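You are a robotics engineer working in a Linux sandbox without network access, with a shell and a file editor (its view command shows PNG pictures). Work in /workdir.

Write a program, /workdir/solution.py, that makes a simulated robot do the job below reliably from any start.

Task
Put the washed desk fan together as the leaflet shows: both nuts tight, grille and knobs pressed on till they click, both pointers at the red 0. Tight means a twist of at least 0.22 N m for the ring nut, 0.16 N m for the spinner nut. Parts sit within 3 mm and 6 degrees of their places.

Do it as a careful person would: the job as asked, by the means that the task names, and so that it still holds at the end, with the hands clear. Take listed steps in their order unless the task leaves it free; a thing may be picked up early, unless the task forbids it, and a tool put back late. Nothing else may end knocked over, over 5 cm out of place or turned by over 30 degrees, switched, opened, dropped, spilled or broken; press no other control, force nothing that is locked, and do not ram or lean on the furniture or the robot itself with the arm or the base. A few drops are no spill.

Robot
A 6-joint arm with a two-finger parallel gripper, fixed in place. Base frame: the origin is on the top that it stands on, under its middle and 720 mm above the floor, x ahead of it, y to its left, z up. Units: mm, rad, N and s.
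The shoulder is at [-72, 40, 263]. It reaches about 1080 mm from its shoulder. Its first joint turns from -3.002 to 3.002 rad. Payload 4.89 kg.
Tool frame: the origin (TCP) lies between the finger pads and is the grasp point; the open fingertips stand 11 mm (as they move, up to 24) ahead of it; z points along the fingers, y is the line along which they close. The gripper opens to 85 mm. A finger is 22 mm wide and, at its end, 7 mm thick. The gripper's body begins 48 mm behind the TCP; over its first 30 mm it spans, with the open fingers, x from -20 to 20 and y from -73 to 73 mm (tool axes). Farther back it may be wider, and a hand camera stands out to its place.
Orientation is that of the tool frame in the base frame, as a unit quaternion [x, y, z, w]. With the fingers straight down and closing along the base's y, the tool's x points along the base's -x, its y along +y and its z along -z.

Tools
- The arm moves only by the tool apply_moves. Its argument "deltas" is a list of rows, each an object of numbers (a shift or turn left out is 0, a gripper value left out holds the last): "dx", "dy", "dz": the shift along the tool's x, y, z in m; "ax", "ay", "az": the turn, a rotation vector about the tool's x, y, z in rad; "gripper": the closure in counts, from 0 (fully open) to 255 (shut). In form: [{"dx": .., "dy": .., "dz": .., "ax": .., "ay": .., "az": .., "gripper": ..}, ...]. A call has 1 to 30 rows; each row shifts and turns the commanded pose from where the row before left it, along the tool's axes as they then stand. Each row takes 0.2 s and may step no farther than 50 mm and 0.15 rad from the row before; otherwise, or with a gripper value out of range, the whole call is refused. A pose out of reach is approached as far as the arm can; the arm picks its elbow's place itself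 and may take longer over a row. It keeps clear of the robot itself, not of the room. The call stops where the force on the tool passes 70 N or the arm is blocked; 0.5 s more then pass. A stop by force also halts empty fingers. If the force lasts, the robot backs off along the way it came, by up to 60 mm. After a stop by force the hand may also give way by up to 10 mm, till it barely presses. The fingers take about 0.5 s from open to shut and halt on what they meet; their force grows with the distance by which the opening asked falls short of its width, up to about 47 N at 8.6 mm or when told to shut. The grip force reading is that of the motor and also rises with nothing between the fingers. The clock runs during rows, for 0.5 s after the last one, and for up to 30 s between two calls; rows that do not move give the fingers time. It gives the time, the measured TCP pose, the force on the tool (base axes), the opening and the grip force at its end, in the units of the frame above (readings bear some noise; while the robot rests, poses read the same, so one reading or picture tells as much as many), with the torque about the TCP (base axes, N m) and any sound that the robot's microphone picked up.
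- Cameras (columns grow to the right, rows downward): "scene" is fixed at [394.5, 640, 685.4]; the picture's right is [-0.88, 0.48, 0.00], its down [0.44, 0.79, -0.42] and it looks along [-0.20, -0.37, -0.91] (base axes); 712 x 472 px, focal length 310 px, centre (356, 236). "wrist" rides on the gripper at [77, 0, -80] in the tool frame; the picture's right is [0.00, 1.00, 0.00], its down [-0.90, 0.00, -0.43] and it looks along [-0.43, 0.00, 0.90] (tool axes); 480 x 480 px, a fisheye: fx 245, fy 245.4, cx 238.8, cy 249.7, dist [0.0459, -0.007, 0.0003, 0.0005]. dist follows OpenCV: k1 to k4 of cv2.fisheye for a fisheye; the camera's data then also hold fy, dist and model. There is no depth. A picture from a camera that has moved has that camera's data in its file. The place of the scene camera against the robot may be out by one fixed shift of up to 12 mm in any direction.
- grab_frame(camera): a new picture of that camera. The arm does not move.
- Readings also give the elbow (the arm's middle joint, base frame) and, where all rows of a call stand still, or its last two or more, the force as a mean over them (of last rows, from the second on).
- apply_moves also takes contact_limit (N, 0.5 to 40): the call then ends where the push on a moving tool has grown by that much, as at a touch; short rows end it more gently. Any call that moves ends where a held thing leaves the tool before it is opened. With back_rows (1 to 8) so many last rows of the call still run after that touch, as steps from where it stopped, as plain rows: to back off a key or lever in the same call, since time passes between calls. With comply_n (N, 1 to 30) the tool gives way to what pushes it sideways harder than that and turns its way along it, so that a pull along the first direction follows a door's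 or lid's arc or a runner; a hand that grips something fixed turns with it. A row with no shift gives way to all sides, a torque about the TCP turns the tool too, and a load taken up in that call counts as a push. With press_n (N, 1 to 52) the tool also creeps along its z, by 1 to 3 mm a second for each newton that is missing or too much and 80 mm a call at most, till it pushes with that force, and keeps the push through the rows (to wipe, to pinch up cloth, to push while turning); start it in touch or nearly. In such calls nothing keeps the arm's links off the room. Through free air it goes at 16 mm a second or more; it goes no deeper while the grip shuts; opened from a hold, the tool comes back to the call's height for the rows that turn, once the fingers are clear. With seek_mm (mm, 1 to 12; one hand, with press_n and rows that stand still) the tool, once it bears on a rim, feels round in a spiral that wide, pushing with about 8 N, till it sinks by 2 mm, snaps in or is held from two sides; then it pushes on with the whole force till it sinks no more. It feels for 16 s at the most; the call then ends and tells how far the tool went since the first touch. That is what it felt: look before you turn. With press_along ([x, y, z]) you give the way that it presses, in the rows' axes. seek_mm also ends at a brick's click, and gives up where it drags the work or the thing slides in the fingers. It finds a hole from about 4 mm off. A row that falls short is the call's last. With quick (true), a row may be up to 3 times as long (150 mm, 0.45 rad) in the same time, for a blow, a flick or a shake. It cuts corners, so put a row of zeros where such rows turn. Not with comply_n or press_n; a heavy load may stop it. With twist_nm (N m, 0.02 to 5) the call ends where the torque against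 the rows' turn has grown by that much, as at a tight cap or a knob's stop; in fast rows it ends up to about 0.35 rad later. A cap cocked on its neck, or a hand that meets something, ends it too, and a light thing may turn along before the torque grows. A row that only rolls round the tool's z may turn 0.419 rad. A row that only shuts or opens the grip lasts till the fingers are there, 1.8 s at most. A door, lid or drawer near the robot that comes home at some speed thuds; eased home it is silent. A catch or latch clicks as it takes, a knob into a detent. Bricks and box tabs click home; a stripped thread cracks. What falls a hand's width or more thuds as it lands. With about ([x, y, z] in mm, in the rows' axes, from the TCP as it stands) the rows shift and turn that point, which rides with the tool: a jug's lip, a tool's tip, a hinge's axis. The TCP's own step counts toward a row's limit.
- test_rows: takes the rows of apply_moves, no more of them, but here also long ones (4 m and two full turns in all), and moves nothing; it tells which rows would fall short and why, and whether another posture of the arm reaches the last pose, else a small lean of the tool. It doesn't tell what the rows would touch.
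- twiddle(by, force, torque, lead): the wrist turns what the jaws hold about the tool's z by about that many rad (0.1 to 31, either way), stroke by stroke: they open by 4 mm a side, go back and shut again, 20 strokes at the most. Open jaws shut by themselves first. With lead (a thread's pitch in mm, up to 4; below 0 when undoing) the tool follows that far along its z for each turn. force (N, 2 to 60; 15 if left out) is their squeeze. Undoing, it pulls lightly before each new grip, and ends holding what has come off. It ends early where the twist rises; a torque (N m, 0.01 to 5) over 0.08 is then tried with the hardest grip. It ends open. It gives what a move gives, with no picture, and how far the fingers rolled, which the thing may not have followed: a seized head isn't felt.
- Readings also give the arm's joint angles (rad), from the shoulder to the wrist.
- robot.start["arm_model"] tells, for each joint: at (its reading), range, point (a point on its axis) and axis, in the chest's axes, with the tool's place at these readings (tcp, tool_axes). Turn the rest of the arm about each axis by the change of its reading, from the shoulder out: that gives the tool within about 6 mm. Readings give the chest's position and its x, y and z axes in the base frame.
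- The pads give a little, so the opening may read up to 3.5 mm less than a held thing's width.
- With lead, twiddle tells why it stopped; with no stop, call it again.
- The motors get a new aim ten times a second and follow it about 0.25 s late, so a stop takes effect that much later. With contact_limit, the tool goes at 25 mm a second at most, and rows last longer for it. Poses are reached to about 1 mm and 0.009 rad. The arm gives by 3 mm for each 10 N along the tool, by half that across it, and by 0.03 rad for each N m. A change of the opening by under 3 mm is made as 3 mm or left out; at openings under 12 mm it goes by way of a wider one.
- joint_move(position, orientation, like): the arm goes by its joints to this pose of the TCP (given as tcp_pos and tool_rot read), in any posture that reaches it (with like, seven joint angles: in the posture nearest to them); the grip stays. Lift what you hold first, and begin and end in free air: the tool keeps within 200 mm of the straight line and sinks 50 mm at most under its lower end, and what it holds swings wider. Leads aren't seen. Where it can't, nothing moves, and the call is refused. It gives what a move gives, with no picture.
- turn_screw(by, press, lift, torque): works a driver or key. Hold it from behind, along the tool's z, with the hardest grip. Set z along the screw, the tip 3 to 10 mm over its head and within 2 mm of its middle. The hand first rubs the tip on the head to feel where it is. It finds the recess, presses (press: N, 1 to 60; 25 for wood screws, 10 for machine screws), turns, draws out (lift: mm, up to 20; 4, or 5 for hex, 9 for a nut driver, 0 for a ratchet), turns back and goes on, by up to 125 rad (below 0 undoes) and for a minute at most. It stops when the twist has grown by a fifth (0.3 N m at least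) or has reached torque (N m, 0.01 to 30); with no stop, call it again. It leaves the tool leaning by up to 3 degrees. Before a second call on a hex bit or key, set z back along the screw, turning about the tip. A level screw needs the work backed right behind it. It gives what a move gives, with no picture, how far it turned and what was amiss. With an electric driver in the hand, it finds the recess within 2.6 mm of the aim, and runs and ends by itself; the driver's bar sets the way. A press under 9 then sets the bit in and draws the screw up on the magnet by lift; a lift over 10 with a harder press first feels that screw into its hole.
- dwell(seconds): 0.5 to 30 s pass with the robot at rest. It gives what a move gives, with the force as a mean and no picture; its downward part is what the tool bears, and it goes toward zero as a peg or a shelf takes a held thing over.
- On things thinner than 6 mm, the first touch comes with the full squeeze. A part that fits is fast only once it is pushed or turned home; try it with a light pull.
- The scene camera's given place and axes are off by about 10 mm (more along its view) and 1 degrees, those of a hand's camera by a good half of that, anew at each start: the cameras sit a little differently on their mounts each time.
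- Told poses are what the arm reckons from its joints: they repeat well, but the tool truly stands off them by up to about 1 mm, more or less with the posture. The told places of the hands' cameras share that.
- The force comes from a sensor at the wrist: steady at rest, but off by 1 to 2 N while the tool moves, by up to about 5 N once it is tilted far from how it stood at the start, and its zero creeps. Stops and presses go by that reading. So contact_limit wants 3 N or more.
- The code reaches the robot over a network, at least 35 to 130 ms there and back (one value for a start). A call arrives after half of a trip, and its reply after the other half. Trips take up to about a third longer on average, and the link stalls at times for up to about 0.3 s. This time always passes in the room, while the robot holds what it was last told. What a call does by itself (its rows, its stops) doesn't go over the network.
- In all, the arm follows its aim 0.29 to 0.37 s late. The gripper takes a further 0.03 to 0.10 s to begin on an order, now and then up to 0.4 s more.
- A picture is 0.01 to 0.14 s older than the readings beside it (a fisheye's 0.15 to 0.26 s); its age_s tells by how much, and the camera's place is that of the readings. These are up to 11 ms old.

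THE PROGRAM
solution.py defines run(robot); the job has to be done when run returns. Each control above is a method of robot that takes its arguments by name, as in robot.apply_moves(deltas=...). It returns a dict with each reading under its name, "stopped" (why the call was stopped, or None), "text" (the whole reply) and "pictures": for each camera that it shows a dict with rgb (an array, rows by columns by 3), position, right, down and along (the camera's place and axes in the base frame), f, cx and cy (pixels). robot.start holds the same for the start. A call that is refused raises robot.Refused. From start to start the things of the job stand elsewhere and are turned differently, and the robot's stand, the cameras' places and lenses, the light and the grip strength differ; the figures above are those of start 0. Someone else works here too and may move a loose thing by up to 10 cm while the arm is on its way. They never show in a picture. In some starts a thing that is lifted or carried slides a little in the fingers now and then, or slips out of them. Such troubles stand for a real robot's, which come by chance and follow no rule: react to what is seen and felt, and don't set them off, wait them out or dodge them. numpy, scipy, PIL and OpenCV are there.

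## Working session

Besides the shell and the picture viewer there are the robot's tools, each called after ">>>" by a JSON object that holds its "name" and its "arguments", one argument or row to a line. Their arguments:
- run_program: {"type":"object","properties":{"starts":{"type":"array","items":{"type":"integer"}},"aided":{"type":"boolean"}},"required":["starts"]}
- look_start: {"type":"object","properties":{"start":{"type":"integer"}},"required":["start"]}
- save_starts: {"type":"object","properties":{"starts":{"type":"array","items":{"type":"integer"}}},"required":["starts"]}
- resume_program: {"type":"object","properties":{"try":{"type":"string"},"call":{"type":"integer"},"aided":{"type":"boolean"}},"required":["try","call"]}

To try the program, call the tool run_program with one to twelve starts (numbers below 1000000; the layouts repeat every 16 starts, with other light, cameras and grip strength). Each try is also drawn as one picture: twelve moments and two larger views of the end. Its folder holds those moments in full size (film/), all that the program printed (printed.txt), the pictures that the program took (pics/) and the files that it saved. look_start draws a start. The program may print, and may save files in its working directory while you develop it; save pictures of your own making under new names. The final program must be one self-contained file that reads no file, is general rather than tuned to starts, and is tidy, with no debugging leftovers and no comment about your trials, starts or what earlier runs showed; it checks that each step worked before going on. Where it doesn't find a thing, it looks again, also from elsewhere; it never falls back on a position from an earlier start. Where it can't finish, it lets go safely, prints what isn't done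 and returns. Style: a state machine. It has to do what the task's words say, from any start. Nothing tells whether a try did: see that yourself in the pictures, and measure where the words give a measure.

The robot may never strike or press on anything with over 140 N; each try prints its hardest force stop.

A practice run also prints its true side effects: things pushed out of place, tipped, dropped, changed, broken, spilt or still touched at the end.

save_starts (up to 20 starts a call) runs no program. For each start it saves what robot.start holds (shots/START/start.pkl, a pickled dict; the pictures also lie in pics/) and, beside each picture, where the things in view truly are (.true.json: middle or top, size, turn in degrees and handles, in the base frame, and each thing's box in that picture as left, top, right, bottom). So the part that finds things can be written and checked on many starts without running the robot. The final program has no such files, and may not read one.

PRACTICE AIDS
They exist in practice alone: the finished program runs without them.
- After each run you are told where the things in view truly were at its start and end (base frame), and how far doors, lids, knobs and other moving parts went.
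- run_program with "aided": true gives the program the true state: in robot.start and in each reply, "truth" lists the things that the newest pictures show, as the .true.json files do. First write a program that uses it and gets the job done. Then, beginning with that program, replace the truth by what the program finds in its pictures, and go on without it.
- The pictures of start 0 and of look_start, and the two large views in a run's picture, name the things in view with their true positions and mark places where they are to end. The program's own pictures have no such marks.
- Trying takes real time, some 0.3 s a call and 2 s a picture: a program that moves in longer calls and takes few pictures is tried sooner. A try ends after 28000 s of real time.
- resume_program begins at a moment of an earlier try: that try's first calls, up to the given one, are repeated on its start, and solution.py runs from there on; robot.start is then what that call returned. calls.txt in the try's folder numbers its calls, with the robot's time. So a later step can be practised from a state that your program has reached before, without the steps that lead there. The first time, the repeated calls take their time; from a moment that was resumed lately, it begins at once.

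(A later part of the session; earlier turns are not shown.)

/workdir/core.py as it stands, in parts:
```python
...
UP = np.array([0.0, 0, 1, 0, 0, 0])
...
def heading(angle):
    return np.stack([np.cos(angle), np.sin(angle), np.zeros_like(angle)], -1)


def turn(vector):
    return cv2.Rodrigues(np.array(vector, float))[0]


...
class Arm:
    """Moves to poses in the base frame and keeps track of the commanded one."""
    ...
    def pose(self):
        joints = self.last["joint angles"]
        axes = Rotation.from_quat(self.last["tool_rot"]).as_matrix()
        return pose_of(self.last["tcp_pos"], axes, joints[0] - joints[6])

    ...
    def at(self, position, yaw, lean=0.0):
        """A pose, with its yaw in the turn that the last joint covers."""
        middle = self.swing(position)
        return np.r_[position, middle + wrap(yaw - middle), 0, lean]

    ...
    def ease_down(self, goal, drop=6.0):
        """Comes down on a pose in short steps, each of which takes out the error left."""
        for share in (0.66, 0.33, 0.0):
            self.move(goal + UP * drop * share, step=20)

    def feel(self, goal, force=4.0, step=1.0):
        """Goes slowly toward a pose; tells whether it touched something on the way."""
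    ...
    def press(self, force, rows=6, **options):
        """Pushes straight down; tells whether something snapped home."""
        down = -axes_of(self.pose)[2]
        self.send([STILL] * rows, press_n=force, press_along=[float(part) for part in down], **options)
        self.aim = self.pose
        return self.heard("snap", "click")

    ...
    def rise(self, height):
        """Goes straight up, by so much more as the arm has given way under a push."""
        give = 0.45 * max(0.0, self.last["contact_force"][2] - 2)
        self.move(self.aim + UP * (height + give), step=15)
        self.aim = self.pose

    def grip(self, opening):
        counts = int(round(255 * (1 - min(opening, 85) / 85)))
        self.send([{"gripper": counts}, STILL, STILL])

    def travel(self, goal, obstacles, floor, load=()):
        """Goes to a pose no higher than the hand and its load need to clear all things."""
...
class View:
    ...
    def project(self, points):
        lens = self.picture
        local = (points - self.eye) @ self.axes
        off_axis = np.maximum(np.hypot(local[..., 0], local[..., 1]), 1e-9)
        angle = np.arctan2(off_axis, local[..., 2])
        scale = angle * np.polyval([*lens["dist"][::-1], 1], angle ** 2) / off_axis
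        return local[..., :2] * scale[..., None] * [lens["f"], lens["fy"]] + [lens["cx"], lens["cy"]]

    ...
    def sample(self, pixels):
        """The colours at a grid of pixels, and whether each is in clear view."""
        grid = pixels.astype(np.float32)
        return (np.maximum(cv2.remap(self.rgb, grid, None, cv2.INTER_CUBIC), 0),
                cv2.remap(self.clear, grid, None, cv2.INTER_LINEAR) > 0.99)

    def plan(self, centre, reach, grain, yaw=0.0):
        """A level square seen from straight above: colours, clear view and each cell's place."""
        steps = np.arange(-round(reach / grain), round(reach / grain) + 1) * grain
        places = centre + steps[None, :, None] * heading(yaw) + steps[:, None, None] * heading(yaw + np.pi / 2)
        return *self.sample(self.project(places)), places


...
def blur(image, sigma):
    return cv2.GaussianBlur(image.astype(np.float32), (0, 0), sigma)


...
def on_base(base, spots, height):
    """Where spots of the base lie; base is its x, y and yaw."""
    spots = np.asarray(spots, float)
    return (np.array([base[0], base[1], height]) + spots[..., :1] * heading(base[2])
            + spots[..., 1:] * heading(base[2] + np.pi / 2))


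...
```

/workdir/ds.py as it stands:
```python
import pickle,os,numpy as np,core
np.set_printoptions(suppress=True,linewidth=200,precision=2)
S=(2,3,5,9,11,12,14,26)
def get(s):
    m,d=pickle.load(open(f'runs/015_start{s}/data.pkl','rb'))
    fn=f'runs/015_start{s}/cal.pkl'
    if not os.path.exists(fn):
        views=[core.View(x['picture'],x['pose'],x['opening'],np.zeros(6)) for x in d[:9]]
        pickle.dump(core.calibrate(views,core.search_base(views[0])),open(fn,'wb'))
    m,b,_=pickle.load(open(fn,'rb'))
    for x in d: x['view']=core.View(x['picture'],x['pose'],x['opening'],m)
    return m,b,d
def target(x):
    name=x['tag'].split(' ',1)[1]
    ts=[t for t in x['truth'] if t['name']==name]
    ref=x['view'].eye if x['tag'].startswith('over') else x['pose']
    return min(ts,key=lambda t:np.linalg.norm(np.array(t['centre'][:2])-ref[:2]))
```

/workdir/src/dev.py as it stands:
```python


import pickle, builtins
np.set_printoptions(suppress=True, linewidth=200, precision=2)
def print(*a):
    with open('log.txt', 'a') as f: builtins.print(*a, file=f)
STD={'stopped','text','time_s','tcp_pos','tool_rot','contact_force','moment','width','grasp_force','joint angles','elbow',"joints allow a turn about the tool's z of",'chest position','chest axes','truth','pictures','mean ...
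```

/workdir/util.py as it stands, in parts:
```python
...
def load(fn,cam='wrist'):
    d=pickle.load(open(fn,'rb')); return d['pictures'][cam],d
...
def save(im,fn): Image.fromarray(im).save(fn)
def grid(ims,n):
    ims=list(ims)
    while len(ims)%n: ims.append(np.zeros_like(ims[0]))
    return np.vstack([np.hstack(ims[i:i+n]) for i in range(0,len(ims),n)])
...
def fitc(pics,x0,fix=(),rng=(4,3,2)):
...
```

View /workdir/pics/v2.png

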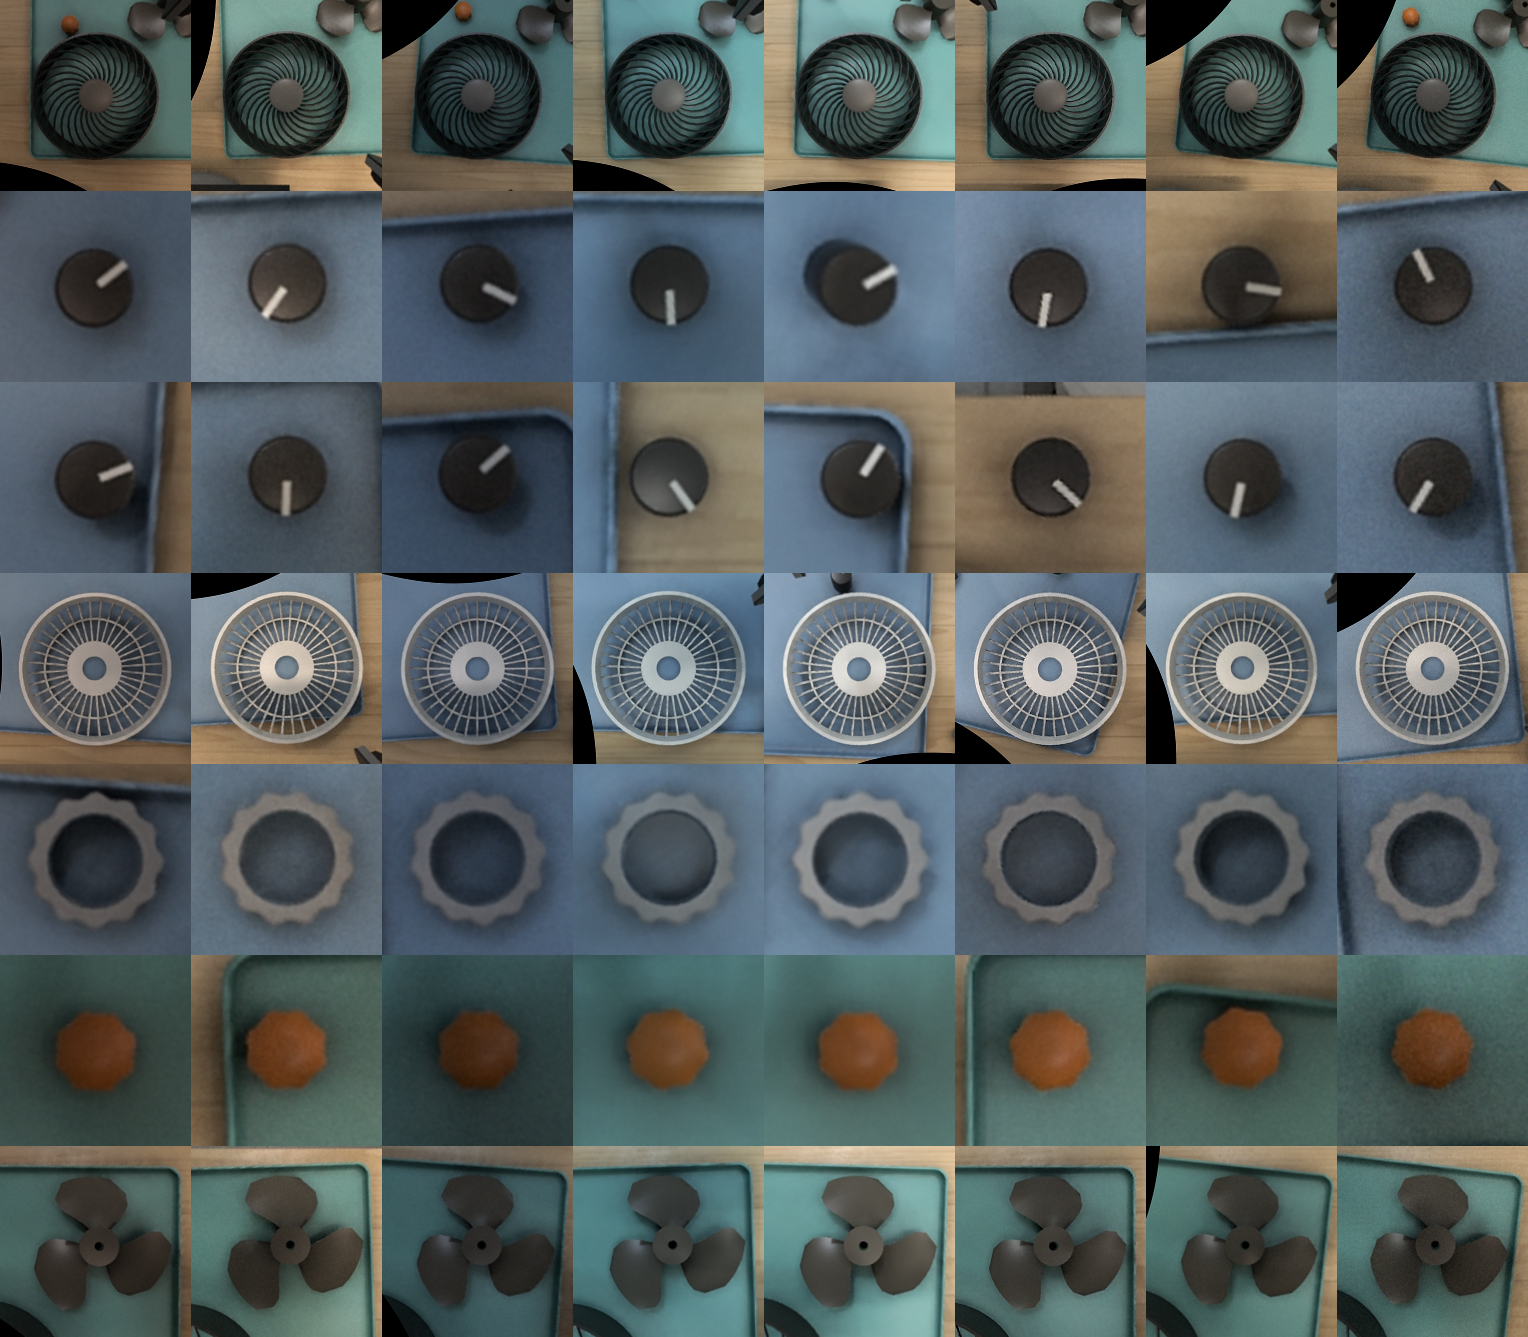

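```bash
cd /workdir && cat > v3.py <<'E'
import ds,util,numpy as np,cv2
ims=[]
m,b,d=ds.get(5)
seen=set()
for x in d:
    if x['tag'].startswith('hover') and x['tag'] not in seen:
        seen.add(x['tag']); ims.append(x['picture']['rgb'][120:440,80:400])
import glob
for f in ['005_start8/k0_lift','005_start8/k0_near','009_start8/g_lift','009_start8/g_near','009_start8/r_lift','009_start8/r_near','010_start8/o_lift','010_start8/o_near','010_start8/s_near']:
    try: ims.append(util.load('runs/'+f+'.pkl')[0]['rgb'][120:440,80:400])
    except Exception as e: print(f,e)
util.save(util.grid(ims,5),'pics/v3.png')
E
python v3.py; ls runs/005_start8/*.pkl runs/009_start8/*.pkl runs/010_start8/*.pkl runs/011_start8/*.pkl runs/012_start8/*.pkl | sed 's/runs.//;s/_start8//' | tr '\n' ' '
```

```text
009_start8/g_lift [Errno 2] No such file or directory: 'runs/009_start8/g_lift.pkl'
009_start8/r_lift [Errno 2] No such file or directory: 'runs/009_start8/r_lift.pkl'
010_start8/o_lift [Errno 2] No such file or directory: 'runs/010_start8/o_lift.pkl'
005/g_above.pkl 005/g_at.pkl 005/g_lift.pkl 005/g_near.pkl 005/g_over.pkl 005/g_touch.pkl 005/k0_above.pkl 005/k0_at.pkl 005/k0_done.pkl 005/k0_lift.pkl 005/k0_near.pkl 005/k0_over.pkl 005/k0_pressed.pkl 005/k0_touch.pkl 005/k1_above.pkl 005/k1_at.pkl 005/k1_done.pkl 005/k1_lift.pkl 005/k1_near.pkl 005/k1_over.pkl 005/k1_pressed.pkl 005/k1_touch.pkl 009/g_above.pkl 009/g_done.pkl 009/g_near.pkl 009/g_over.pkl 009/g_touch.pkl 009/r_above.pkl 009/r_at.pkl 009/r_near.pkl 009/r_over.pkl 009/r_touch.pkl 009/r_tw0.pkl 009/r_tw1.pkl 009/r_tw2.pkl 010/o_above.pkl 010/o_above2.pkl 010/o_done.pkl 010/o_near.pkl 010/o_over.pkl 010/o_seek.pkl 010/o_touch.pkl 010/o_touch2.pkl 010/r_done.pkl 010/r_tw0.pkl 010/r_tw1.pkl 010/s_above.pkl 010/s_at.pkl 010/s_near.pkl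 010/s_over.pkl 010/s_touch2.pkl 010/s_tw.pkl 011/x.pkl 012/s_tw.pkl 012/x.pkl 
```

View /workdir/pics/v3.png

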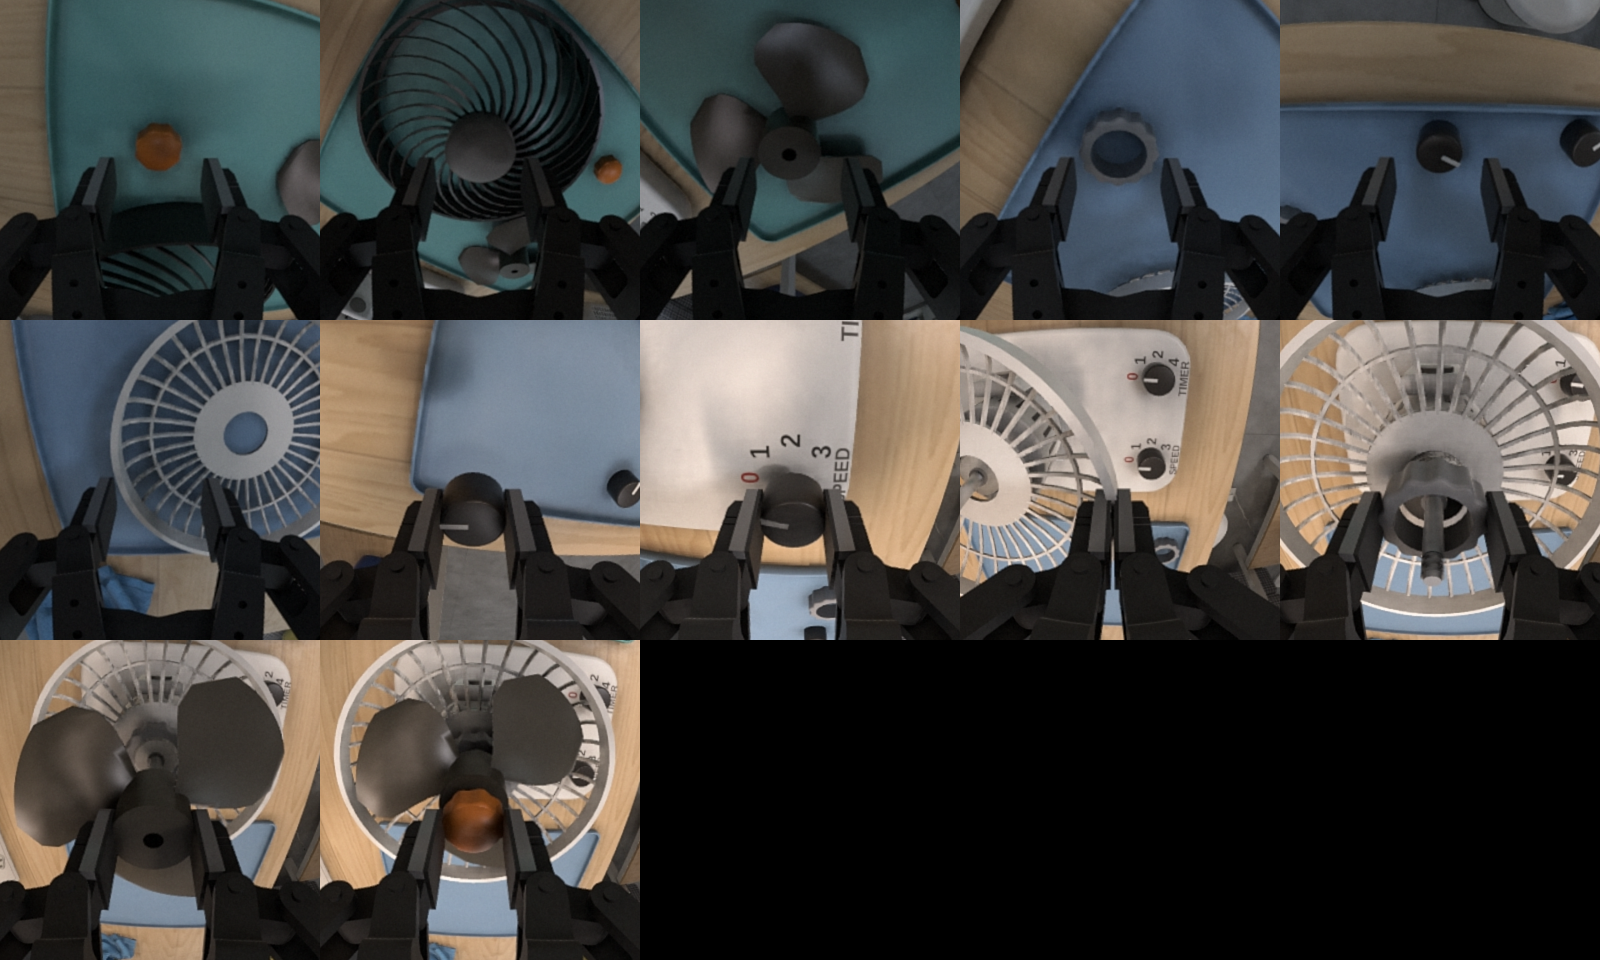

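```bash
cd /workdir && tail -8 runs/010_start8/calls.txt | cut -c1-200; tail -6 runs/011_start8/calls.txt | cut -c1-200; tail -5 runs/012_start8/calls.txt | cut -c1-200; tail -12 runs/010_start8/printed.txt | cut -c1-300; ls runs/010_start8; tail -12 runs/010_start8/log.txt | cut -c1-300
```

```text
180 443.1 s apply_moves
181 444.3 s apply_moves
182 445.4 s apply_moves
183 445.6 s grab_frame
184 446.9 s apply_moves
185 447.0 s grab_frame
186 475.0 s twiddle
187 475.1 s grab_frame
234 472.7 s dwell
235 474.0 s apply_moves
236 475.1 s dwell
237 476.5 s apply_moves
238 477.6 s dwell
239 477.8 s grab_frame
284 580.0 s apply_moves
285 581.1 s dwell
286 582.5 s apply_moves
287 583.6 s dwell
288 583.8 s grab_frame
calls.txt
film
film.png
log.txt
o_above.pkl
o_above2.pkl
o_done.pkl
o_near.pkl
o_over.pkl
o_seek.pkl
o_touch.pkl
o_touch2.pkl
pics
printed.txt
r_done.pkl
r_tw0.pkl
r_tw1.pkl
s_above.pkl
s_at.pkl
s_near.pkl
s_over.pkl
s_touch2.pkl
s_tw.pkl
solution.py
grip [447.8, 312.9, 180.9] e [0. 0. 0.] [0. 0. 0.] F [0.2, 0.0, 0.0] M [-0.03, -0.02, -0.02] w 50.4 0.0 t 419.6 
   T {'name': 'three-winged rotor', 'centre': [451.0, 317.0, 152.0], 'yaw': 113.0, 'tilt': 0, 'foot_top_z': [136.0, 168.0]}
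   T {'name': 'spinner nut', 'centre': [55.0, 463.0, 13.0], 'yaw': -65.0, 'tilt': 0, 'foot_top_z': [4.0, 21.0]}
fine [-0.8  0.5  3.9]
grip [54.9, 464.6, 36.3] e [-0.1  1.4  7. ] [ 8. 12.  1.] F [-3.9, -1.9, 18.9] M [0.13, 0.15, 0.01] w 28.4 59.4 t 434.8 
   T {'name': 'spinner nut', 'centre': [449.0, 313.0, 217.0], 'yaw': -106.0, 'tilt': 1, 'foot_top_z': [208.0, 226.0]}
fine [-0.8 -0.2  0.9]
go [447.2, 312.8, 207.9] e [-0.5  0.  26.3] [2. 4. 4.] F [-0.7, -0.1, 0.6] M [0.0, -0.14, 0.01] w 28.0 58.8 t 446.9 ['stopped in row 3: the force on the tool changed by as much as was asked; th']
   T {'name': 'spinner nut', 'centre': [448.0, 313.0, 184.0], 'yaw': -106.0, 'tilt': 0, 'foot_top_z': [176.0, 193.0]}
twiddle{'by': 6, 'force': 20, 'torque': 0.22, 'lead': 1} [447.9, 312.5, 206.4] e [ 0.7 -0.3 -1.5] [  5.  -0. 285.] F [-0.8, -0.4, -0.3] M [0.03, -0.15, -0.01] w 42.0 0.0 t 475.0 ['fingers rolled: 6.004', 'strokes: 4']
   T {'name': 'spinner nut', 'centre': [448.0, 313.0, 183.0], 'yaw': -89.0, 'tilt': 0, 'foot_top_z': [175.0, 192.0]}
   T {'name': 'three-winged rotor', 'centre': [451.0, 316.0, 152.0], 'yaw': 113.0, 'tilt': 0, 'foot_top_z': [136.0, 168.0]}
```

```bash
cd /workdir && cat >> src/dev.py <<'E'
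def show(arm, tag):
    r = arm.last
    print(tag, arm.pose[:3], (arm.pose[3:]*1000).round(), 'F', r['contact_force'], 'M', r['moment'], 'w', r['width'], 't', r['time_s'], (r['stopped'] or '')[:70], {k: v for k, v in r.items() if k not in STD and k != 'arm_model'})
E
cat > exp12.py <<'E'
def run(robot):
    arm=Arm(robot); data=[]
    def look(tag,*names):
        r=robot.grab_frame(camera='wrist'); T=[t for t in r['truth'] if 'foot_top_z' in t]
        data.append(dict(tag=tag,picture=r['pictures']['wrist'],pose=arm.pose,opening=arm.width,truth=T))
        for t in T:
            if any(n in t['name'] for n in names): print('   T',t['name'],t['centre'],t['yaw'],t['tilt'],t['foot_top_z'])
        return {t['name']:t for t in T}
    try:
        show(arm,'start'); look('s','spinner','rotor','fan')
        for i in range(4):
            arm.last=robot.twiddle(by=25,force=20,torque=0.22,lead=1); arm.aim=arm.pose; show(arm,'tw'); T=look('s_tw','spinner','rotor','fan')
            if arm.last['stopped']: break
        arm.last=robot.twiddle(by=1,force=20,torque=0.22,lead=1); arm.aim=arm.pose; show(arm,'tw'); T=look('s_tw','spinner','rotor','fan','guard')
        shaft=np.array(T['rear guard']['centre'][:2])
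        arm.rise(40); look('s_done'); arm.grip(60)
        obs=[(*shaft,186,20),(*shaft,168,90)]
        arm.travel(arm.at([200,430,200],np.pi/2),obs,95); T=look('survey','grille')
        c=np.array(T['front grille']['centre'])
        p=arm.at([c[0],c[1],115],1.0); arm.travel(p,obs,85); T=look('hover front grille','grille')
        c=np.array(T['front grille']['centre']); p=arm.at([c[0],c[1],100],1.0)
        arm.ease_down(p); print(arm.feel(p-UP*30,4)); show(arm,'felt'); arm.rise(2); show(arm,'up')
        arm.grip(0); show(arm,'grip'); look('f_at','grille')
        arm.rise(40); show(arm,'lift'); look('f_lift','grille')
        q=arm.at([*shaft,285],1.0)
        arm.travel(q,obs,60,load=[(0,0,85,91)]); show(arm,'over'); T=look('f_over','grille','guard')
        q[:2]+=np.array(T['rear guard']['centre'][:2])-T['front grille']['centre'][:2]
        q[2]=240; arm.ease_down(q); look('f_near','grille','guard')
        print(arm.feel(q-UP*30,4)); show(arm,'touch'); look('f_touch','grille','guard')
        arm.grip(60); show(arm,'open'); look('f_open','grille','guard')
        arm.rise(30); look('f_above','grille','guard'); arm.grip(0)
        print(arm.feel(arm.aim-UP*30,4)); show(arm,'touch')
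        for f in (10,20,30,40,50):
            h=arm.press(f,comply_n=4); show(arm,f'press {f}'); look('f_press','grille','guard')
            if h: break
        arm.rise(30); arm.grip(60); look('f_done','grille','guard','fan')
    except Trouble as e: print('TROUBLE',e,arm.last['text'])
    finally: pickle.dump((np.zeros(6),data),open('data.pkl','wb'))
E
cat core.py src/dev.py exp12.py > solution.py
```

```text
(no output)
```

>>> {"name": "resume_program", "arguments": {
  "try": "010_start8",
  "call": 187,
  "aided": true
}}

```text
start 8: the program ran to its end; ended at 535 s after 46 calls; force stops 1, the hardest at 99 N; side effects: none; picture: runs/016_start8/film.png
truly, at the start (base frame, mm): desk fan base middle [452.0, 349.0, 89.0], turned 179.0 degrees; rear guard middle [692.0, 269.0, 22.0], turned 54.0 degrees; three-winged rotor middle [249.0, 423.0, 20.0], turned -163.0 degrees; pointer knob middle [871.0, 436.0, 14.0], turned -80.0 degrees; pointer knob middle [739.0, 454.0, 14.0], turned 168.0 degrees; ring nut middle [656.0, 468.0, 12.0], turned 140.0 degrees; spinner nut middle [55.0, 463.0, 13.0], turned -65.0 degrees; front grille middle [124.0, 276.0, 40.0], turned 177.0 degrees; desk fan leaflet middle [556.0, -58.0, 133.0], turned 178.0 degrees; blue parts tray middle [751.0, 326.0, 7.0], turned 177.0 degrees
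truly, at the end (base frame, mm): desk fan base middle [527.0, 304.0, 89.0], turned -162.0 degrees; rear guard middle [537.0, 272.0, 130.0], turned 76.0 degrees; three-winged rotor middle [253.0, 403.0, 20.0], turned -159.0 degrees; pointer knob middle [540.0, 400.0, 38.0], turned -163.0 degrees; pointer knob middle [460.0, 374.0, 38.0], turned -163.0 degrees; ring nut middle [537.0, 272.0, 123.0], turned -144.0 degrees; spinner nut middle [466.0, 321.0, 37.0], turned -124.0 degrees; front grille middle [537.0, 272.0, 176.0], turned 176.0 degrees; desk fan leaflet middle [556.0, -58.0, 133.0], turned 178.0 degrees; blue parts tray middle [789.0, 331.0, 7.0], turned -179.0 degrees; teal parts tray middle [184.0, 329.0, 7.0], turned 176.0 degrees
```

```bash
cd /workdir && cut -c1-260 runs/016_start8/log.txt; cat runs/016_start8/printed.txt | head -5
```

```text
start [437.1 324.2 197.4] [1041.  -68.    7.] F [-0.8, 0.5, -0.5] M [-0.1, -0.15, -0.01] w 0.0 t 466.7  {'taken': ''}
   T desk fan base [527.0, 304.0, 89.0] -162.0 0 [0.0, 178.0]
   T three-winged rotor [253.0, 403.0, 20.0] -159.0 0 [4.0, 36.0]
   T spinner nut [466.0, 321.0, 37.0] -124.0 0 [28.0, 45.0]
   T desk fan leaflet [556.0, -58.0, 133.0] 178.0 0 [0.0, 265.0]
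tw [437.1 324.2 197.4] [1041.  -68.    7.] F [-0.4, 0.3, -0.5] M [-0.07, -0.11, -0.01] w 0.0 t 469.1 the jaws are shut, and hold nothing {'fingers rolled': 0.0, 'strokes': 0}
   T desk fan base [527.0, 304.0, 89.0] -162.0 0 [0.0, 178.0]
   T three-winged rotor [253.0, 403.0, 20.0] -159.0 0 [4.0, 36.0]
   T spinner nut [466.0, 321.0, 37.0] -124.0 0 [28.0, 45.0]
   T desk fan leaflet [556.0, -58.0, 133.0] 178.0 0 [0.0, 265.0]
tw [437.1 324.2 197.4] [1041.  -68.    7.] F [-0.7, 0.5, -0.3] M [-0.1, -0.13, -0.01] w 0.0 t 471.5 the jaws are shut, and hold nothing {'fingers rolled': 0.0, 'strokes': 0}
   T desk fan base [527.0, 304.0, 89.0] -162.0 0 [0.0, 178.0]
   T rear guard [537.0, 272.0, 130.0] 76.0 0 [112.0, 148.0]
   T three-winged rotor [253.0, 403.0, 20.0] -159.0 0 [4.0, 36.0]
   T spinner nut [466.0, 321.0, 37.0] -124.0 0 [28.0, 45.0]
   T desk fan leaflet [556.0, -58.0, 133.0] 178.0 0 [0.0, 265.0]
   T front grille [130.0, 267.0, 40.0] 176.0 0 [4.0, 76.0]
   T front grille [130.0, 267.0, 40.0] 176.0 0 [4.0, 76.0]
True
felt [129.8 267.1  77.7] [1002.   -2.    5.] F [-0.5, 0.5, 1.2] M [-0.05, -0.14, -0.01] w 60.4 t 491.5 stopped in row 25: the force on the tool changed by as much as was ask {'stopped in row 25': "the force on the tool changed by as much as was asked; the comm
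up [130.1 267.2  79.8] [1002.   -2.    5.] F [-1.3, 0.2, -0.8] M [-0.07, -0.22, -0.01] w 60.4 t 492.8  {}
grip [130.3 266.8  83.5] [997.  -4.   2.] F [-1.3, 0.0, 1.3] M [-0.06, -0.21, -0.03] w 40.8 t 494.3 stopped in row 3: the force on the tool passed its limit at 99 N (the  {'stopped in row 3': 'the force on the tool passed its limit at 99 N (the readings are fr
   T front grille [131.0, 268.0, 41.0] 176.0 0 [5.0, 78.0]
lift [130.4 267.5 122.2] [999.  -4.  -3.] F [-0.6, -0.6, -1.9] M [0.05, -0.14, 0.0] w 40.8 t 496.6  {}
   T front grille [130.0, 267.0, 79.0] 176.0 0 [43.0, 115.0]
over [537.4 272.  285.3] [999.   2.  -1.] F [-0.7, -0.1, -1.0] M [-0.02, -0.13, 0.0] w 40.8 t 502.3  {}
   T rear guard [537.0, 272.0, 130.0] 76.0 0 [112.0, 148.0]
   T front grille [537.0, 272.0, 242.0] 176.0 0 [206.0, 278.0]
   T rear guard [537.0, 272.0, 130.0] 76.0 0 [112.0, 148.0]
   T front grille [537.0, 272.0, 196.0] 176.0 0 [160.0, 233.0]
True
touch [537.1 271.8 220.3] [999.  -3.   4.] F [-0.4, -0.7, 0.4] M [0.09, -0.16, -0.02] w 40.8 t 512.7 stopped in row 23: the force on the tool changed by as much as was ask {'stopped in row 23': "the force on the tool changed by as much as was asked; the comman
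   T rear guard [537.0, 272.0, 130.0] 76.0 0 [112.0, 148.0]
   T front grille [537.0, 272.0, 177.0] 176.0 0 [141.0, 213.0]
open [537.1 271.8 220.3] [999.  -3.   4.] F [-0.6, -0.8, 0.3] M [0.07, -0.13, -0.01] w 60.4 t 514.4  {}
   T rear guard [537.0, 272.0, 130.0] 76.0 0 [112.0, 148.0]
   T front grille [537.0, 272.0, 177.0] 176.0 0 [141.0, 213.0]
   T rear guard [537.0, 272.0, 130.0] 76.0 0 [112.0, 148.0]
   T front grille [537.0, 272.0, 177.0] 176.0 0 [141.0, 213.0]
True
touch [536.9 271.8 236.6] [999.  -3.   4.] F [-0.4, -0.3, 0.3] M [0.0, -0.11, -0.01] w 0.0 t 522.6 stopped in row 17: the force on the tool changed by as much as was ask {'stopped in row 17': "the force on the tool changed by as much as was asked; the commande
press 10 [537.2 272.1 236.4] [999.  -2.   1.] F [-3.0, -1.1, 11.4] M [0.04, -0.02, -0.01] w 0.0 t 524.5  {}
   T rear guard [537.0, 272.0, 130.0] 76.0 0 [112.0, 148.0]
   T front grille [538.0, 272.0, 177.0] 176.0 0 [141.0, 213.0]
press 20 [537.2 272.  236.3] [999.  -3.  -1.] F [-4.2, 0.6, 20.4] M [0.01, 0.0, -0.01] w 0.0 t 526.6  {}
   T rear guard [537.0, 272.0, 130.0] 76.0 0 [112.0, 148.0]
   T front grille [538.0, 272.0, 177.0] 176.0 0 [141.0, 213.0]
press 30 [537.2 272.1 236.2] [999.  -5.  -2.] F [-4.6, -0.5, 29.3] M [-0.04, -0.01, -0.01] w 0.0 t 528.7  {}
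   T rear guard [537.0, 272.0, 130.0] 76.0 0 [112.0, 148.0]
   T front grille [538.0, 272.0, 177.0] 176.0 0 [141.0, 213.0]
press 40 [536.5 272.1 235.2] [999.  -9.  -4.] F [-4.1, -0.1, 39.8] M [-0.09, 0.03, -0.01] w 0.0 t 530.8  {'heard': 'snap'}
   T rear guard [537.0, 272.0, 130.0] 76.0 0 [112.0, 148.0]
   T front grille [537.0, 272.0, 176.0] 176.0 0 [140.0, 212.0]
   T desk fan base [527.0, 304.0, 89.0] -162.0 0 [0.0, 178.0]
   T rear guard [537.0, 272.0, 130.0] 76.0 0 [112.0, 148.0]
   T front grille [537.0, 272.0, 176.0] 176.0 0 [140.0, 212.0]
   T desk fan leaflet [556.0, -58.0, 133.0] 178.0 0 [0.0, 265.0]
```

```bash
cd /workdir && cat > t3.py <<'E'
# radial edge profiles per part: find circle radii and heights that agree over all views
import ds,util,numpy as np,cv2
from core import *
res={}
for s in ds.S:
    m,b,d=ds.get(s)
    for a,h in zip(d,d[1:]):
        if a['tag'].startswith('over') and h['tag'].startswith('hover'):
            t=ds.target(a); t2=ds.target(h)
            if t['centre']!=t2['centre']: print('moved between',s,t['name'],t['centre'],t2['centre']); continue
            c=np.r_[t['centre'][:2],t['foot_top_z'][0]]
            if 'rotor' in t['name']: c+=turn([0,0,np.radians(t['yaw'])])@[-1.5,4.2,0]
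            res.setdefault(t['name'],[]).append((c,a['view'],h['view']))
G={'pointer knob':[(14,18)],'rear guard':[(87.2,36),(83.2,36),(37.5,3),(16.5,2)],'ring nut':[(16,16),(22.5,16)],'three-winged rotor':[(18,32),(4.2,32)],'spinner nut':[(14,11)],'front grille':[(21,72),(91,41)]}
import io,contextlib
for n,L in res.items():
    for r,h in G[n]:
        out=[]
        for c,a,b in L:
            pics=[dict(v.picture,position=v.eye,right=v.axes[:,0],down=v.axes[:,1],along=v.axes[:,2]) for v in (a,b)]
            with contextlib.redirect_stdout(io.StringIO()): x=util.fitc(pics,[c[0],c[1],c[2]+h,r],rng=(2.5,2,1.5))
            out.append(x-np.r_[c,0])
        print(n,r,h,len(out),'med',np.median(out,0),'sd',np.std(out,0))
E
python t3.py
python - <<'E'
import pickle,util
m,d=pickle.load(open('/workdir/runs/016_start8/data.pkl','rb'))
util.save(util.grid([x['picture']['rgb'] for x in d if x['tag'] in('f_over','f_near','f_done')],3),'/workdir/pics/v4.png')
E
```

```text
moved between 2 spinner nut [117.0, 461.0, 13.0] [98.0, 395.0, 13.0]
moved between 5 rear guard [830.0, 264.0, 22.0] [816.0, 324.0, 22.0]
front grille 21 72 8 med [-0.    0.03 69.14 20.78] sd [0.29 0.24 1.87 0.24]
front grille 91 41 8 med [-0.05  0.09 37.51 90.85] sd [0.32 0.3  0.36 0.19]
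three-winged rotor 18 32 8 med [ 0.63 -0.03 31.74 17.98] sd [0.38 0.44 0.39 0.08]
three-winged rotor 4.2 32 8 med [ 0.72 -0.17 31.84  4.07] sd [0.4  0.47 0.37 0.06]
ring nut 16 16 8 med [ 0.05  0.25 15.73 16.16] sd [0.26 0.33 0.42 0.04]
ring nut 22.5 16 8 med [ 0.06  0.47 14.78 21.78] sd [0.2  0.37 0.76 0.22]
pointer knob 14 18 16 med [ 0.1   0.04 17.46 13.38] sd [0.3  0.62 0.68 0.16]
rear guard 87.2 36 7 med [-0.16  0.07 36.21 86.98] sd [0.25 0.57 0.44 0.32]
rear guard 83.2 36 7 med [-0.22  0.11 36.3  82.88] sd [0.26 0.57 0.43 0.3 ]
rear guard 37.5 3 7 med [-0.19  0.02  3.15 37.06] sd [0.26 0.53 0.35 0.1 ]
rear guard 16.5 2 7 med [-0.18  0.07  3.17 16.31] sd [0.24 0.56 0.37 0.04]
spinner nut 14 11 7 med [-0.07  0.37 10.8  13.76] sd [0.16 0.26 0.34 0.07]
```

View /workdir/pics/v4.png

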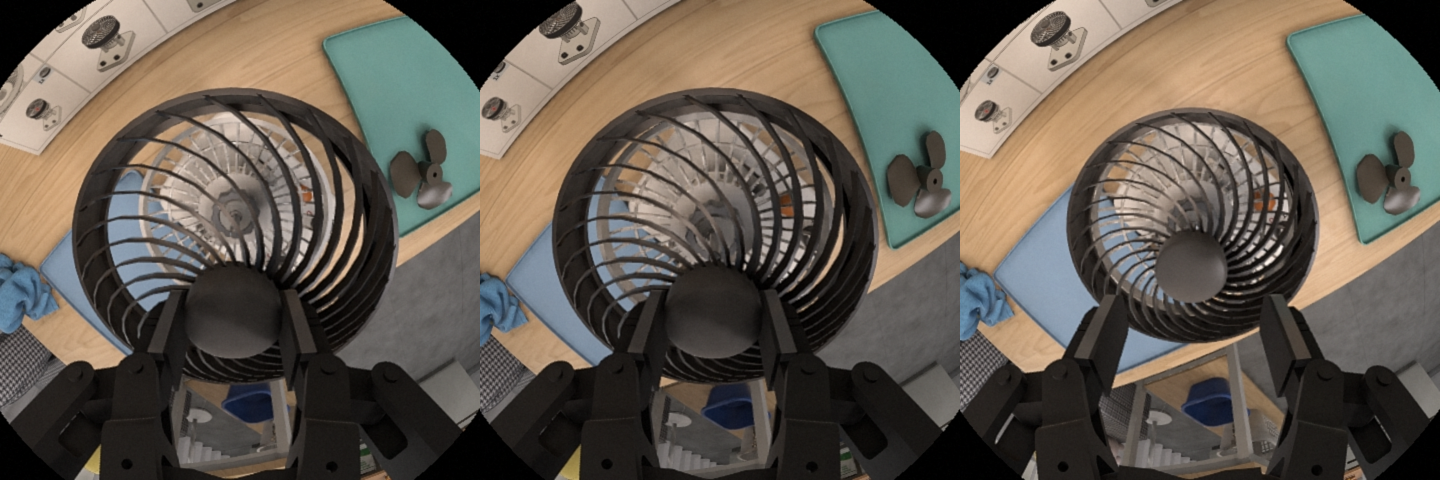

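```bash
cd /workdir && cat > src/e_parts.py <<'E'
# ---------------------------------------------------------------- the parts

@dataclass(frozen=True)
class Kind:
    """A kind of part. Its heights count from its foot, those of its place from the table."""
    name: str
    radius: float
    height: float
    edges: tuple        # its round edges: radius, height
    face: tuple         # a ring on its top that shows its colour: radius, height
    width: float        # between the fingers
    tips: float         # height of the fingertips on it
    entry: float        # where its foot begins to need guiding
    rest: float         # where its foot rests before it is fastened
    seat: float         # where its foot ends
    torque: float = 0.0


KNOB = Kind("knob", 14, 19, ((13.7, 18), (14, 0)), (9, 19), 28, 5, 40, 29, 28)
GUARD = Kind("rear guard", 87, 36, ((87, 36), (83, 36), (37.1, 3), (16.3, 3)), (30, 3), 2.5, 25, 130, 112, 112)
RING = Kind("ring nut", 24, 16, ((16.2, 16), (22.2, 15.5)), (19, 16), 46, 4, 130, 122, 115, 0.28)
ROTOR = Kind("rotor", 73, 32, ((18, 32), (4.1, 32)), (11, 32), 34.5, 22, 178, 136, 136)
SPINNER = Kind("spinner nut", 15, 17, ((13.8, 10.8), (13.8, 0)), (7, 15), 28, 3.5, 178, 176, 168, 0.23)
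GRILLE = Kind("front grille", 91, 72, ((90.9, 37.5), (20.8, 69.5)), (12, 71), 41, 60, 148, 141, 140)


def edge_field(colours, clear):
    """Each cell's edge direction as a doubled angle, with a size from 0 (flat) to 1."""
    shades = np.sqrt(blur(colours, 0.8))
    slope = cv2.Sobel(shades, -1, 1, 0) + 1j * cv2.Sobel(shades, -1, 0, 1)
    power = (np.abs(slope) ** 2).sum(-1)
    return (slope ** 2).sum(-1) / (power + 6 * np.percentile(power[clear], 30) + 0.1) * clear


def round_spots(view, edges, centre, reach):
    """The feet near a centre where most of these round edges show, the best first."""
    grain = max(view.eye[2] - centre[2], 100) / 300
    score = 0
    for radius, height in (edge for edge in edges if edge[1]):
        border = int(radius / grain) + 3
        colours, clear, places = view.plan(centre + UP[:3] * height, (int(reach / grain) + border) * grain, grain)
        if not clear.any():
            return []
        edge, inner = edge_field(colours, clear), np.s_[border:-border, border:-border]
        y, x = np.mgrid[-border:border + 1, -border:border + 1]
        ring = np.exp(-(np.hypot(x, y) - radius / grain) ** 2)
        wanted = ring * np.exp(2j * np.arctan2(y, x)) / ring.sum()
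        score = score + sum(cv2.filter2D(part(edge), -1, part(wanted)) for part in (np.real, np.imag))[inner]
    peaks = score == ndimage.maximum_filter(score, int(12 / grain))
    return [np.r_[spot[:2], centre[2]] for spot in places[inner][peaks][np.argsort(-score[peaks])]]


def fit_edges(views, edges, foot, slack=(0.3, 0.001)):
    """A foot's place and tilt that fit round edges best, and the share of the edges that shows.

    slack tells how far the foot's height and tilt may be off.
    """
    rings = [(radius, height, angle) for radius, height in edges
             for angle in np.linspace(0, 2 * np.pi, 24 + int(radius), endpoint=False)
             if height or heading(angle) @ (views[-1].eye - foot) > 2 * radius]
    radius, height, angle = np.array(rings).T

    def outline(state, ahead=0.0):
        points = radius[:, None] * heading(angle + ahead) + height[:, None] * UP[:3]
        return np.array([view.project(state[:3] + points @ turn([*state[3:], 0]).T) for view in views])

    state = start = np.r_[foot, 0, 0]
    for reach in (4, 2.5, 2.5):
        pixels = outline(state)
        normal = (outline(state, 0.01) - pixels)[..., ::-1] * [1, -1]
        normal /= np.linalg.norm(normal, axis=-1, keepdims=True)
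        steps = np.arange(-reach - 0.7, reach + 0.75, 0.1)
        lines = pixels[:, :, None] + steps[:, None] * normal[:, :, None]
        colours, clear = map(np.array, zip(*(view.sample(line) for view, line in zip(views, lines))))
        shades = ndimage.gaussian_filter1d(np.sqrt(colours), 3, axis=2)
        contrast = np.linalg.norm(shades[:, :, 14:] - shades[:, :, :-14], axis=-1)
        shift, clear = steps[7:-7][contrast.argmax(-1)], clear.all(-1)
        seen = clear & (contrast.max(-1) > 0.25) & (np.abs(shift) < reach - 0.05)

        def misses(state):
            return (((outline(state) - pixels) * normal).sum(-1) - shift)[seen]

        def errors(state):
            miss = misses(state)
            return np.r_[np.sign(miss) * np.sqrt(np.log1p((miss / 0.5) ** 2)),
                         2 * (state - start) / [20, 20, slack[0], slack[1], slack[1]]]

        state = least_squares(errors, state, x_scale=[1, 1, 1, 0.01, 0.01], max_nfev=25).x
    return state[:3], state[3:], np.sum(np.abs(misses(state)) < 0.9) / max(clear.sum(), 0.4 * clear.size)


def around(view, foot, radii, height):
    """The colours on circles round a foot, at each degree, and whether they are in clear view."""
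    circles = np.array(radii)[:, None, None] * heading(np.radians(np.arange(360.0)))
    return view.sample(view.project(foot + UP[:3] * height + circles))


def pointer_of(view, foot):
    """The direction of a knob's white pointer, or None if there is none."""
    colours, clear = around(view, foot, np.arange(7, 12.1, 0.5), KNOB.height)
    shade = ndimage.gaussian_filter1d((colours.min(-1) * clear).mean(0), 3, mode="wrap")
    ground, peak = np.median(shade), shade.argmax()
    offsets = np.arange(-30, 31)
    stripe = np.maximum(shade[(peak + offsets) % 360] - (ground + shade[peak]) / 2, 0)
    if shade[peak] < 1.6 * ground + 4 or stripe[0] or stripe[-1]:
        return None
    return np.radians(peak + stripe @ offsets / stripe.sum())


def blade_of(view, foot):
    """The direction of one of a rotor's three dark blades, or None if there are none."""
    colours, clear = around(view, foot, np.arange(36, 61, 4), ROTOR.height / 2)
    hue = np.ptp(colours / view.white, axis=-1) / (colours / view.white + 0.01).max(-1)
    if clear.mean() < 0.5:
        return None
    grey = (hue[clear].mean() - hue) * clear
    wave = np.mean(grey * np.exp(3j * np.radians(np.arange(360))))
    view.dbg = abs(wave), abs(wave) / grey.std()
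    return np.angle(wave) / 3 if abs(wave) > max(0.4 * grey.std(), 0.025) else None


E
cat > t4.py <<'E'
import ds,time,sys,numpy as np
from core import *
K={'pointer knob':KNOB,'rear guard':GUARD,'ring nut':RING,'three-winged rotor':ROTOR,'spinner nut':SPINNER,'front grille':GRILLE}
def foot(t):
    c=np.r_[t['centre'][:2],t['foot_top_z'][0]]
    if 'rotor' in t['name']: c+=turn([0,0,np.radians(t['yaw'])])@[-2.1,4.5,0]
    return c
if __name__=='__main__':
  import pickle
  rec=[]
  for s in ds.S:
    m,b,d=ds.get(s)
    white=np.median(d[0]['view'].plan(on_base(b,[0,0],28),20,1)[0],(0,1)); print(s,white)
    for x in d:
        if x['tag']!='survey': continue
        v=x['view']; v.white=white
        for n,k in K.items():
            T=[foot(t) for t in x['truth'] if t['name']==n]
            t0=time.time(); sp=round_spots(v,k.edges,np.r_[v.eye[:2],4],270); t1=time.time()
            hit=set()
            for i,p in enumerate(sp[:15]):
                f,_,sh=fit_edges([v],k.edges,p)
                e=[np.linalg.norm(f[:2]-t[:2]) for t in T]; ok=bool(e) and min(e)<7
                if ok: hit.add(int(np.argmin(e)))
                c,cl=around(v,f,[k.face[0]],k.face[1]); col=np.median(c[0],0)/white
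                ex=None
                if k is KNOB: ex=pointer_of(v,f)
                if k is ROTOR: v.dbg=None; ex=blade_of(v,f),v.dbg
                rec.append((n,s,ok,i,sh,col,ex,f,np.linalg.norm(f[:2]-v.eye[:2]),min(e+[999])))
            for j,t in enumerate(T):
                if j not in hit and abs(t[:2]-v.eye[:2]).max()<265: print('MISS',s,n,t,t[:2]-v.eye[:2])
  print(t1-t0,time.time()-t1)
  pickle.dump(rec,open('rec.pkl','wb'))
  for n in K:
    P=[r for r in rec if r[0]==n and r[2]]; N=[r for r in rec if r[0]==n and not r[2]]
    C=np.array([r[5] for r in P])
    print(n,len(P),'rank',sorted(r[3] for r in P),'share',np.sort([r[4] for r in P]),'err',max(r[9] for r in P).round(1),'g',C[:,1].min().round(2),C[:,1].max().round(2),'r/g',np.percentile(C[:,0]/C[:,1],[0,100]),'b/g',np.percentile(C[:,2]/C[:,1],[0,100]),'neg share',np.sort([r[4] for r in N])[-5:])
    if n=='pointer knob': print('  pointer pos',sum(r[6] is not None for r in P),'neg',[(r[4].round(2),r[5]) for r in N if r[6] is not None])
    if 'rotor' in n: print('  pos',np.array([r[6][1] for r in P]).T,'neg',[(r[4].round(2),np.array(r[6][1])) for r in N if r[6][0] is not None])
E
cat > mk.sh <<'E'
cat src/[a-z]_*.py > core.py
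E
sh mk.sh; python t4.py
```

```text
2 [188.24 175.03 165.86]
3 [244.59 231.37 216.35]
5 [141.01 142.04 145.52]
9 [215.64 225.36 223.95]
11 [222.95 221.76 215.85]
MISS 11 pointer knob [863. 490.   4.] [125.25 169.67]
12 [202.32 198.83 194.98]
14 [226.93 221.22 209.11]
26 [224.96 221.06 212.11]
0.11959314346313477 0.5991101264953613
pointer knob 20 rank [0, 0, 0, 1, 1, 1, 1, 1, 2, 3, 3, 3, 3, 3, 4, 4, 4, 4, 6, 8] share [0.44 0.47 0.55 0.57 0.58 0.7  0.7  0.71 0.74 0.74 0.74 0.75 0.76 0.83 0.83 0.85 0.85 0.89 0.89 0.93] err 6.4 g 0.19 0.43 r/g [0.95 1.06] b/g [0.94 1.06] neg share [0.63 0.63 0.68 0.69 0.69]
  pointer pos 20 neg [(np.float64(0.49), array([0.76, 0.75, 0.72], dtype=float32)), (np.float64(0.41), array([0.34, 0.38, 0.43], dtype=float32)), (np.float64(0.51), array([0.32, 0.35, 0.4 ], dtype=float32)), (np.float64(0.39), array([0.3 , 0.36, 0.43], dtype=float32)), (np.float64(0.46), array([0.32, 0.37, 0.43], dtype=float32)), (np.float64(0.5), array([0.29, 0.32, 0.37], dtype=float32)), (np.float64(0.3), array([0.32, 0.37, 0.42], dtype=float32)), (np.float64(0.45), array([0.31, 0.36, 0.4 ], dtype=float32)), (np.float64(0.4), array([0.3 , 0.34, 0.38], dtype=float32)), (np.float64(0.63), array([0.33, 0.38, 0.43], dtype=float32)), (np.float64(0.44), array([0.18, 0.19, 0.19], dtype=float32)), (np.float64(0.46), array([0.36, 0.4 , 0.46], dtype=float32)), (np.float64(0.5), array([0.35, 0.42, 0.49], dtype=float32)), (np.float64(0.61), array([0.33, 0.39, 0.46], dtype=float32)), (np.float64(0.52), array([0.33, 0.4 , 0.48], dtype=float32)), (np.float64(0.69), array([0.22, 0.22, 0.22], dtype=float32)), (np.float64(0.56), array([0.43, 0.47, 0.52], dtype=float32)), (np.float64(0.38), array([0.4 , 0.45, 0.51], dtype=float32)), (np.float64(0.5), array([0.39, 0.45, 0.51], dtype=float32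)), (np.float64(0.42), array([0.35, 0.41, 0.48], dtype=float32)), (np.float64(0.59), array([0.41, 0.46, 0.5 ], dtype=float32)), (np.float64(0.41), array([0.43, 0.49, 0.55], dtype=float32)), (np.float64(0.46), array([0.33, 0.4 , 0.47], dtype=float32)), (np.float64(0.48), array([0.33, 0.39, 0.47], dtype=float32)), (np.float64(0.4), array([0.37, 0.42, 0.48], dtype=float32)), (np.float64(0.36), array([0.37, 0.44, 0.53], dtype=float32)), (np.float64(0.42), array([0.37, 0.43, 0.51], dtype=float32)), (np.float64(0.33), array([0.34, 0.41, 0.49], dtype=float32)), (np.float64(0.42), array([0.38, 0.45, 0.54], dtype=float32)), (np.float64(0.47), array([0.37, 0.44, 0.52], dtype=float32)), (np.float64(0.34), array([0.35, 0.42, 0.5 ], dtype=float32)), (np.float64(0.52), array([0.38, 0.45, 0.53], dtype=float32)), (np.float64(0.56), array([0.2 , 0.17, 0.16], dtype=float32)), (np.float64(0.43), array([0.37, 0.42, 0.49], dtype=float32)), (np.float64(0.49), array([0.38, 0.43, 0.5 ], dtype=float32)), (np.float64(0.54), array([0.37, 0.44, 0.52], dtype=float32)), (np.float64(0.38), array([0.35, 0.39, 0.45], dtype=float32)), (np.float64(0.35), array([0.47, 0.53, 0.61], dtype=float32)), (np.float64(0.42), array([0.33, 0.36, 0.39], dtype=float32)), (np.float64(0.59), array([0.32, 0.36, 0.41], dtype=float32)), (np.float64(0.33), array([0.31, 0.38, 0.44], dtype=float32)), (np.float64(0.39), array([0.37, 0.42, 0.48], dtype=float32)), (np.float64(0.44), array([0.39, 0.44, 0.5 ], dtype=float32)), (np.float64(0.41), array([0.33, 0.38, 0.45], dtype=float32)), (np.float64(0.44), array([0.58, 0.51, 0.43], dtype=float32)), (np.float64(0.48), array([0.31, 0.37, 0.43], dtype=float32)), (np.float64(0.43), array([0.37, 0.42, 0.48], dtype=float32)), (np.float64(0.57), array([0.15, 0.15, 0.17], dtype=float32)),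 (np.float64(0.59), array([0.3 , 0.35, 0.42], dtype=float32)), (np.float64(0.61), array([0.31, 0.36, 0.42], dtype=float32)), (np.float64(0.46), array([0.31, 0.37, 0.44], dtype=float32)), (np.float64(0.57), array([0.31, 0.36, 0.42], dtype=float32))]
rear guard 8 rank [0, 0, 0, 0, 0, 0, 0, 0] share [0.78 0.82 0.82 0.82 0.83 0.83 0.9  0.95] err 1.1 g 0.81 1.02 r/g [0.98 1.02] b/g [0.97 1.02] neg share [0.36 0.36 0.36 0.37 0.37]
ring nut 16 rank [0, 0, 0, 0, 0, 0, 0, 0, 0, 0, 0, 0, 0, 0, 0, 0] share [0.67 0.7  0.7  0.71 0.72 0.72 0.73 0.76 0.76 0.78 0.83 0.86 0.87 0.87 0.91 0.94] err 1.6 g 0.45 0.75 r/g [0.96 1.  ] b/g [1.03 1.07] neg share [0.51 0.56 0.56 0.58 0.6 ]
three-winged rotor 16 rank [0, 0, 0, 0, 0, 0, 0, 0, 0, 0, 0, 0, 0, 0, 0, 0] share [0.57 0.66 0.67 0.69 0.69 0.7  0.7  0.74 0.76 0.77 0.87 0.91 0.91 0.96 0.96 0.99] err 1.5 g 0.31 0.43 r/g [0.99 1.06] b/g [0.91 0.97] neg share [0.63 0.64 0.66 0.69 0.7 ]
  pos [[0.05 0.05 0.05 0.05 0.06 0.06 0.07 0.06 0.06 0.05 0.05 0.04 0.05 0.05 0.05 0.04]
 [0.5  0.52 0.5  0.53 0.52 0.56 0.55 0.59 0.52 0.56 0.48 0.53 0.52 0.54 0.51 0.51]] neg []
spinner nut 8 rank [0, 0, 0, 0, 0, 0, 0, 0] share [0.7  0.72 0.75 0.76 0.78 0.79 0.85 0.85] err 2.5 g 0.42 0.51 r/g [1.59 1.71] b/g [0.5  0.56] neg share [0.74 0.75 0.75 0.75 0.81]
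front grille 8 rank [0, 0, 0, 0, 0, 0, 0, 0] share [0.64 0.67 0.74 0.76 0.77 0.78 0.8  0.8 ] err 0.8 g 0.36 0.51 r/g [1.   1.05] b/g [0.96 0.99] neg share [0.4  0.4  0.42 0.44 0.44]
```

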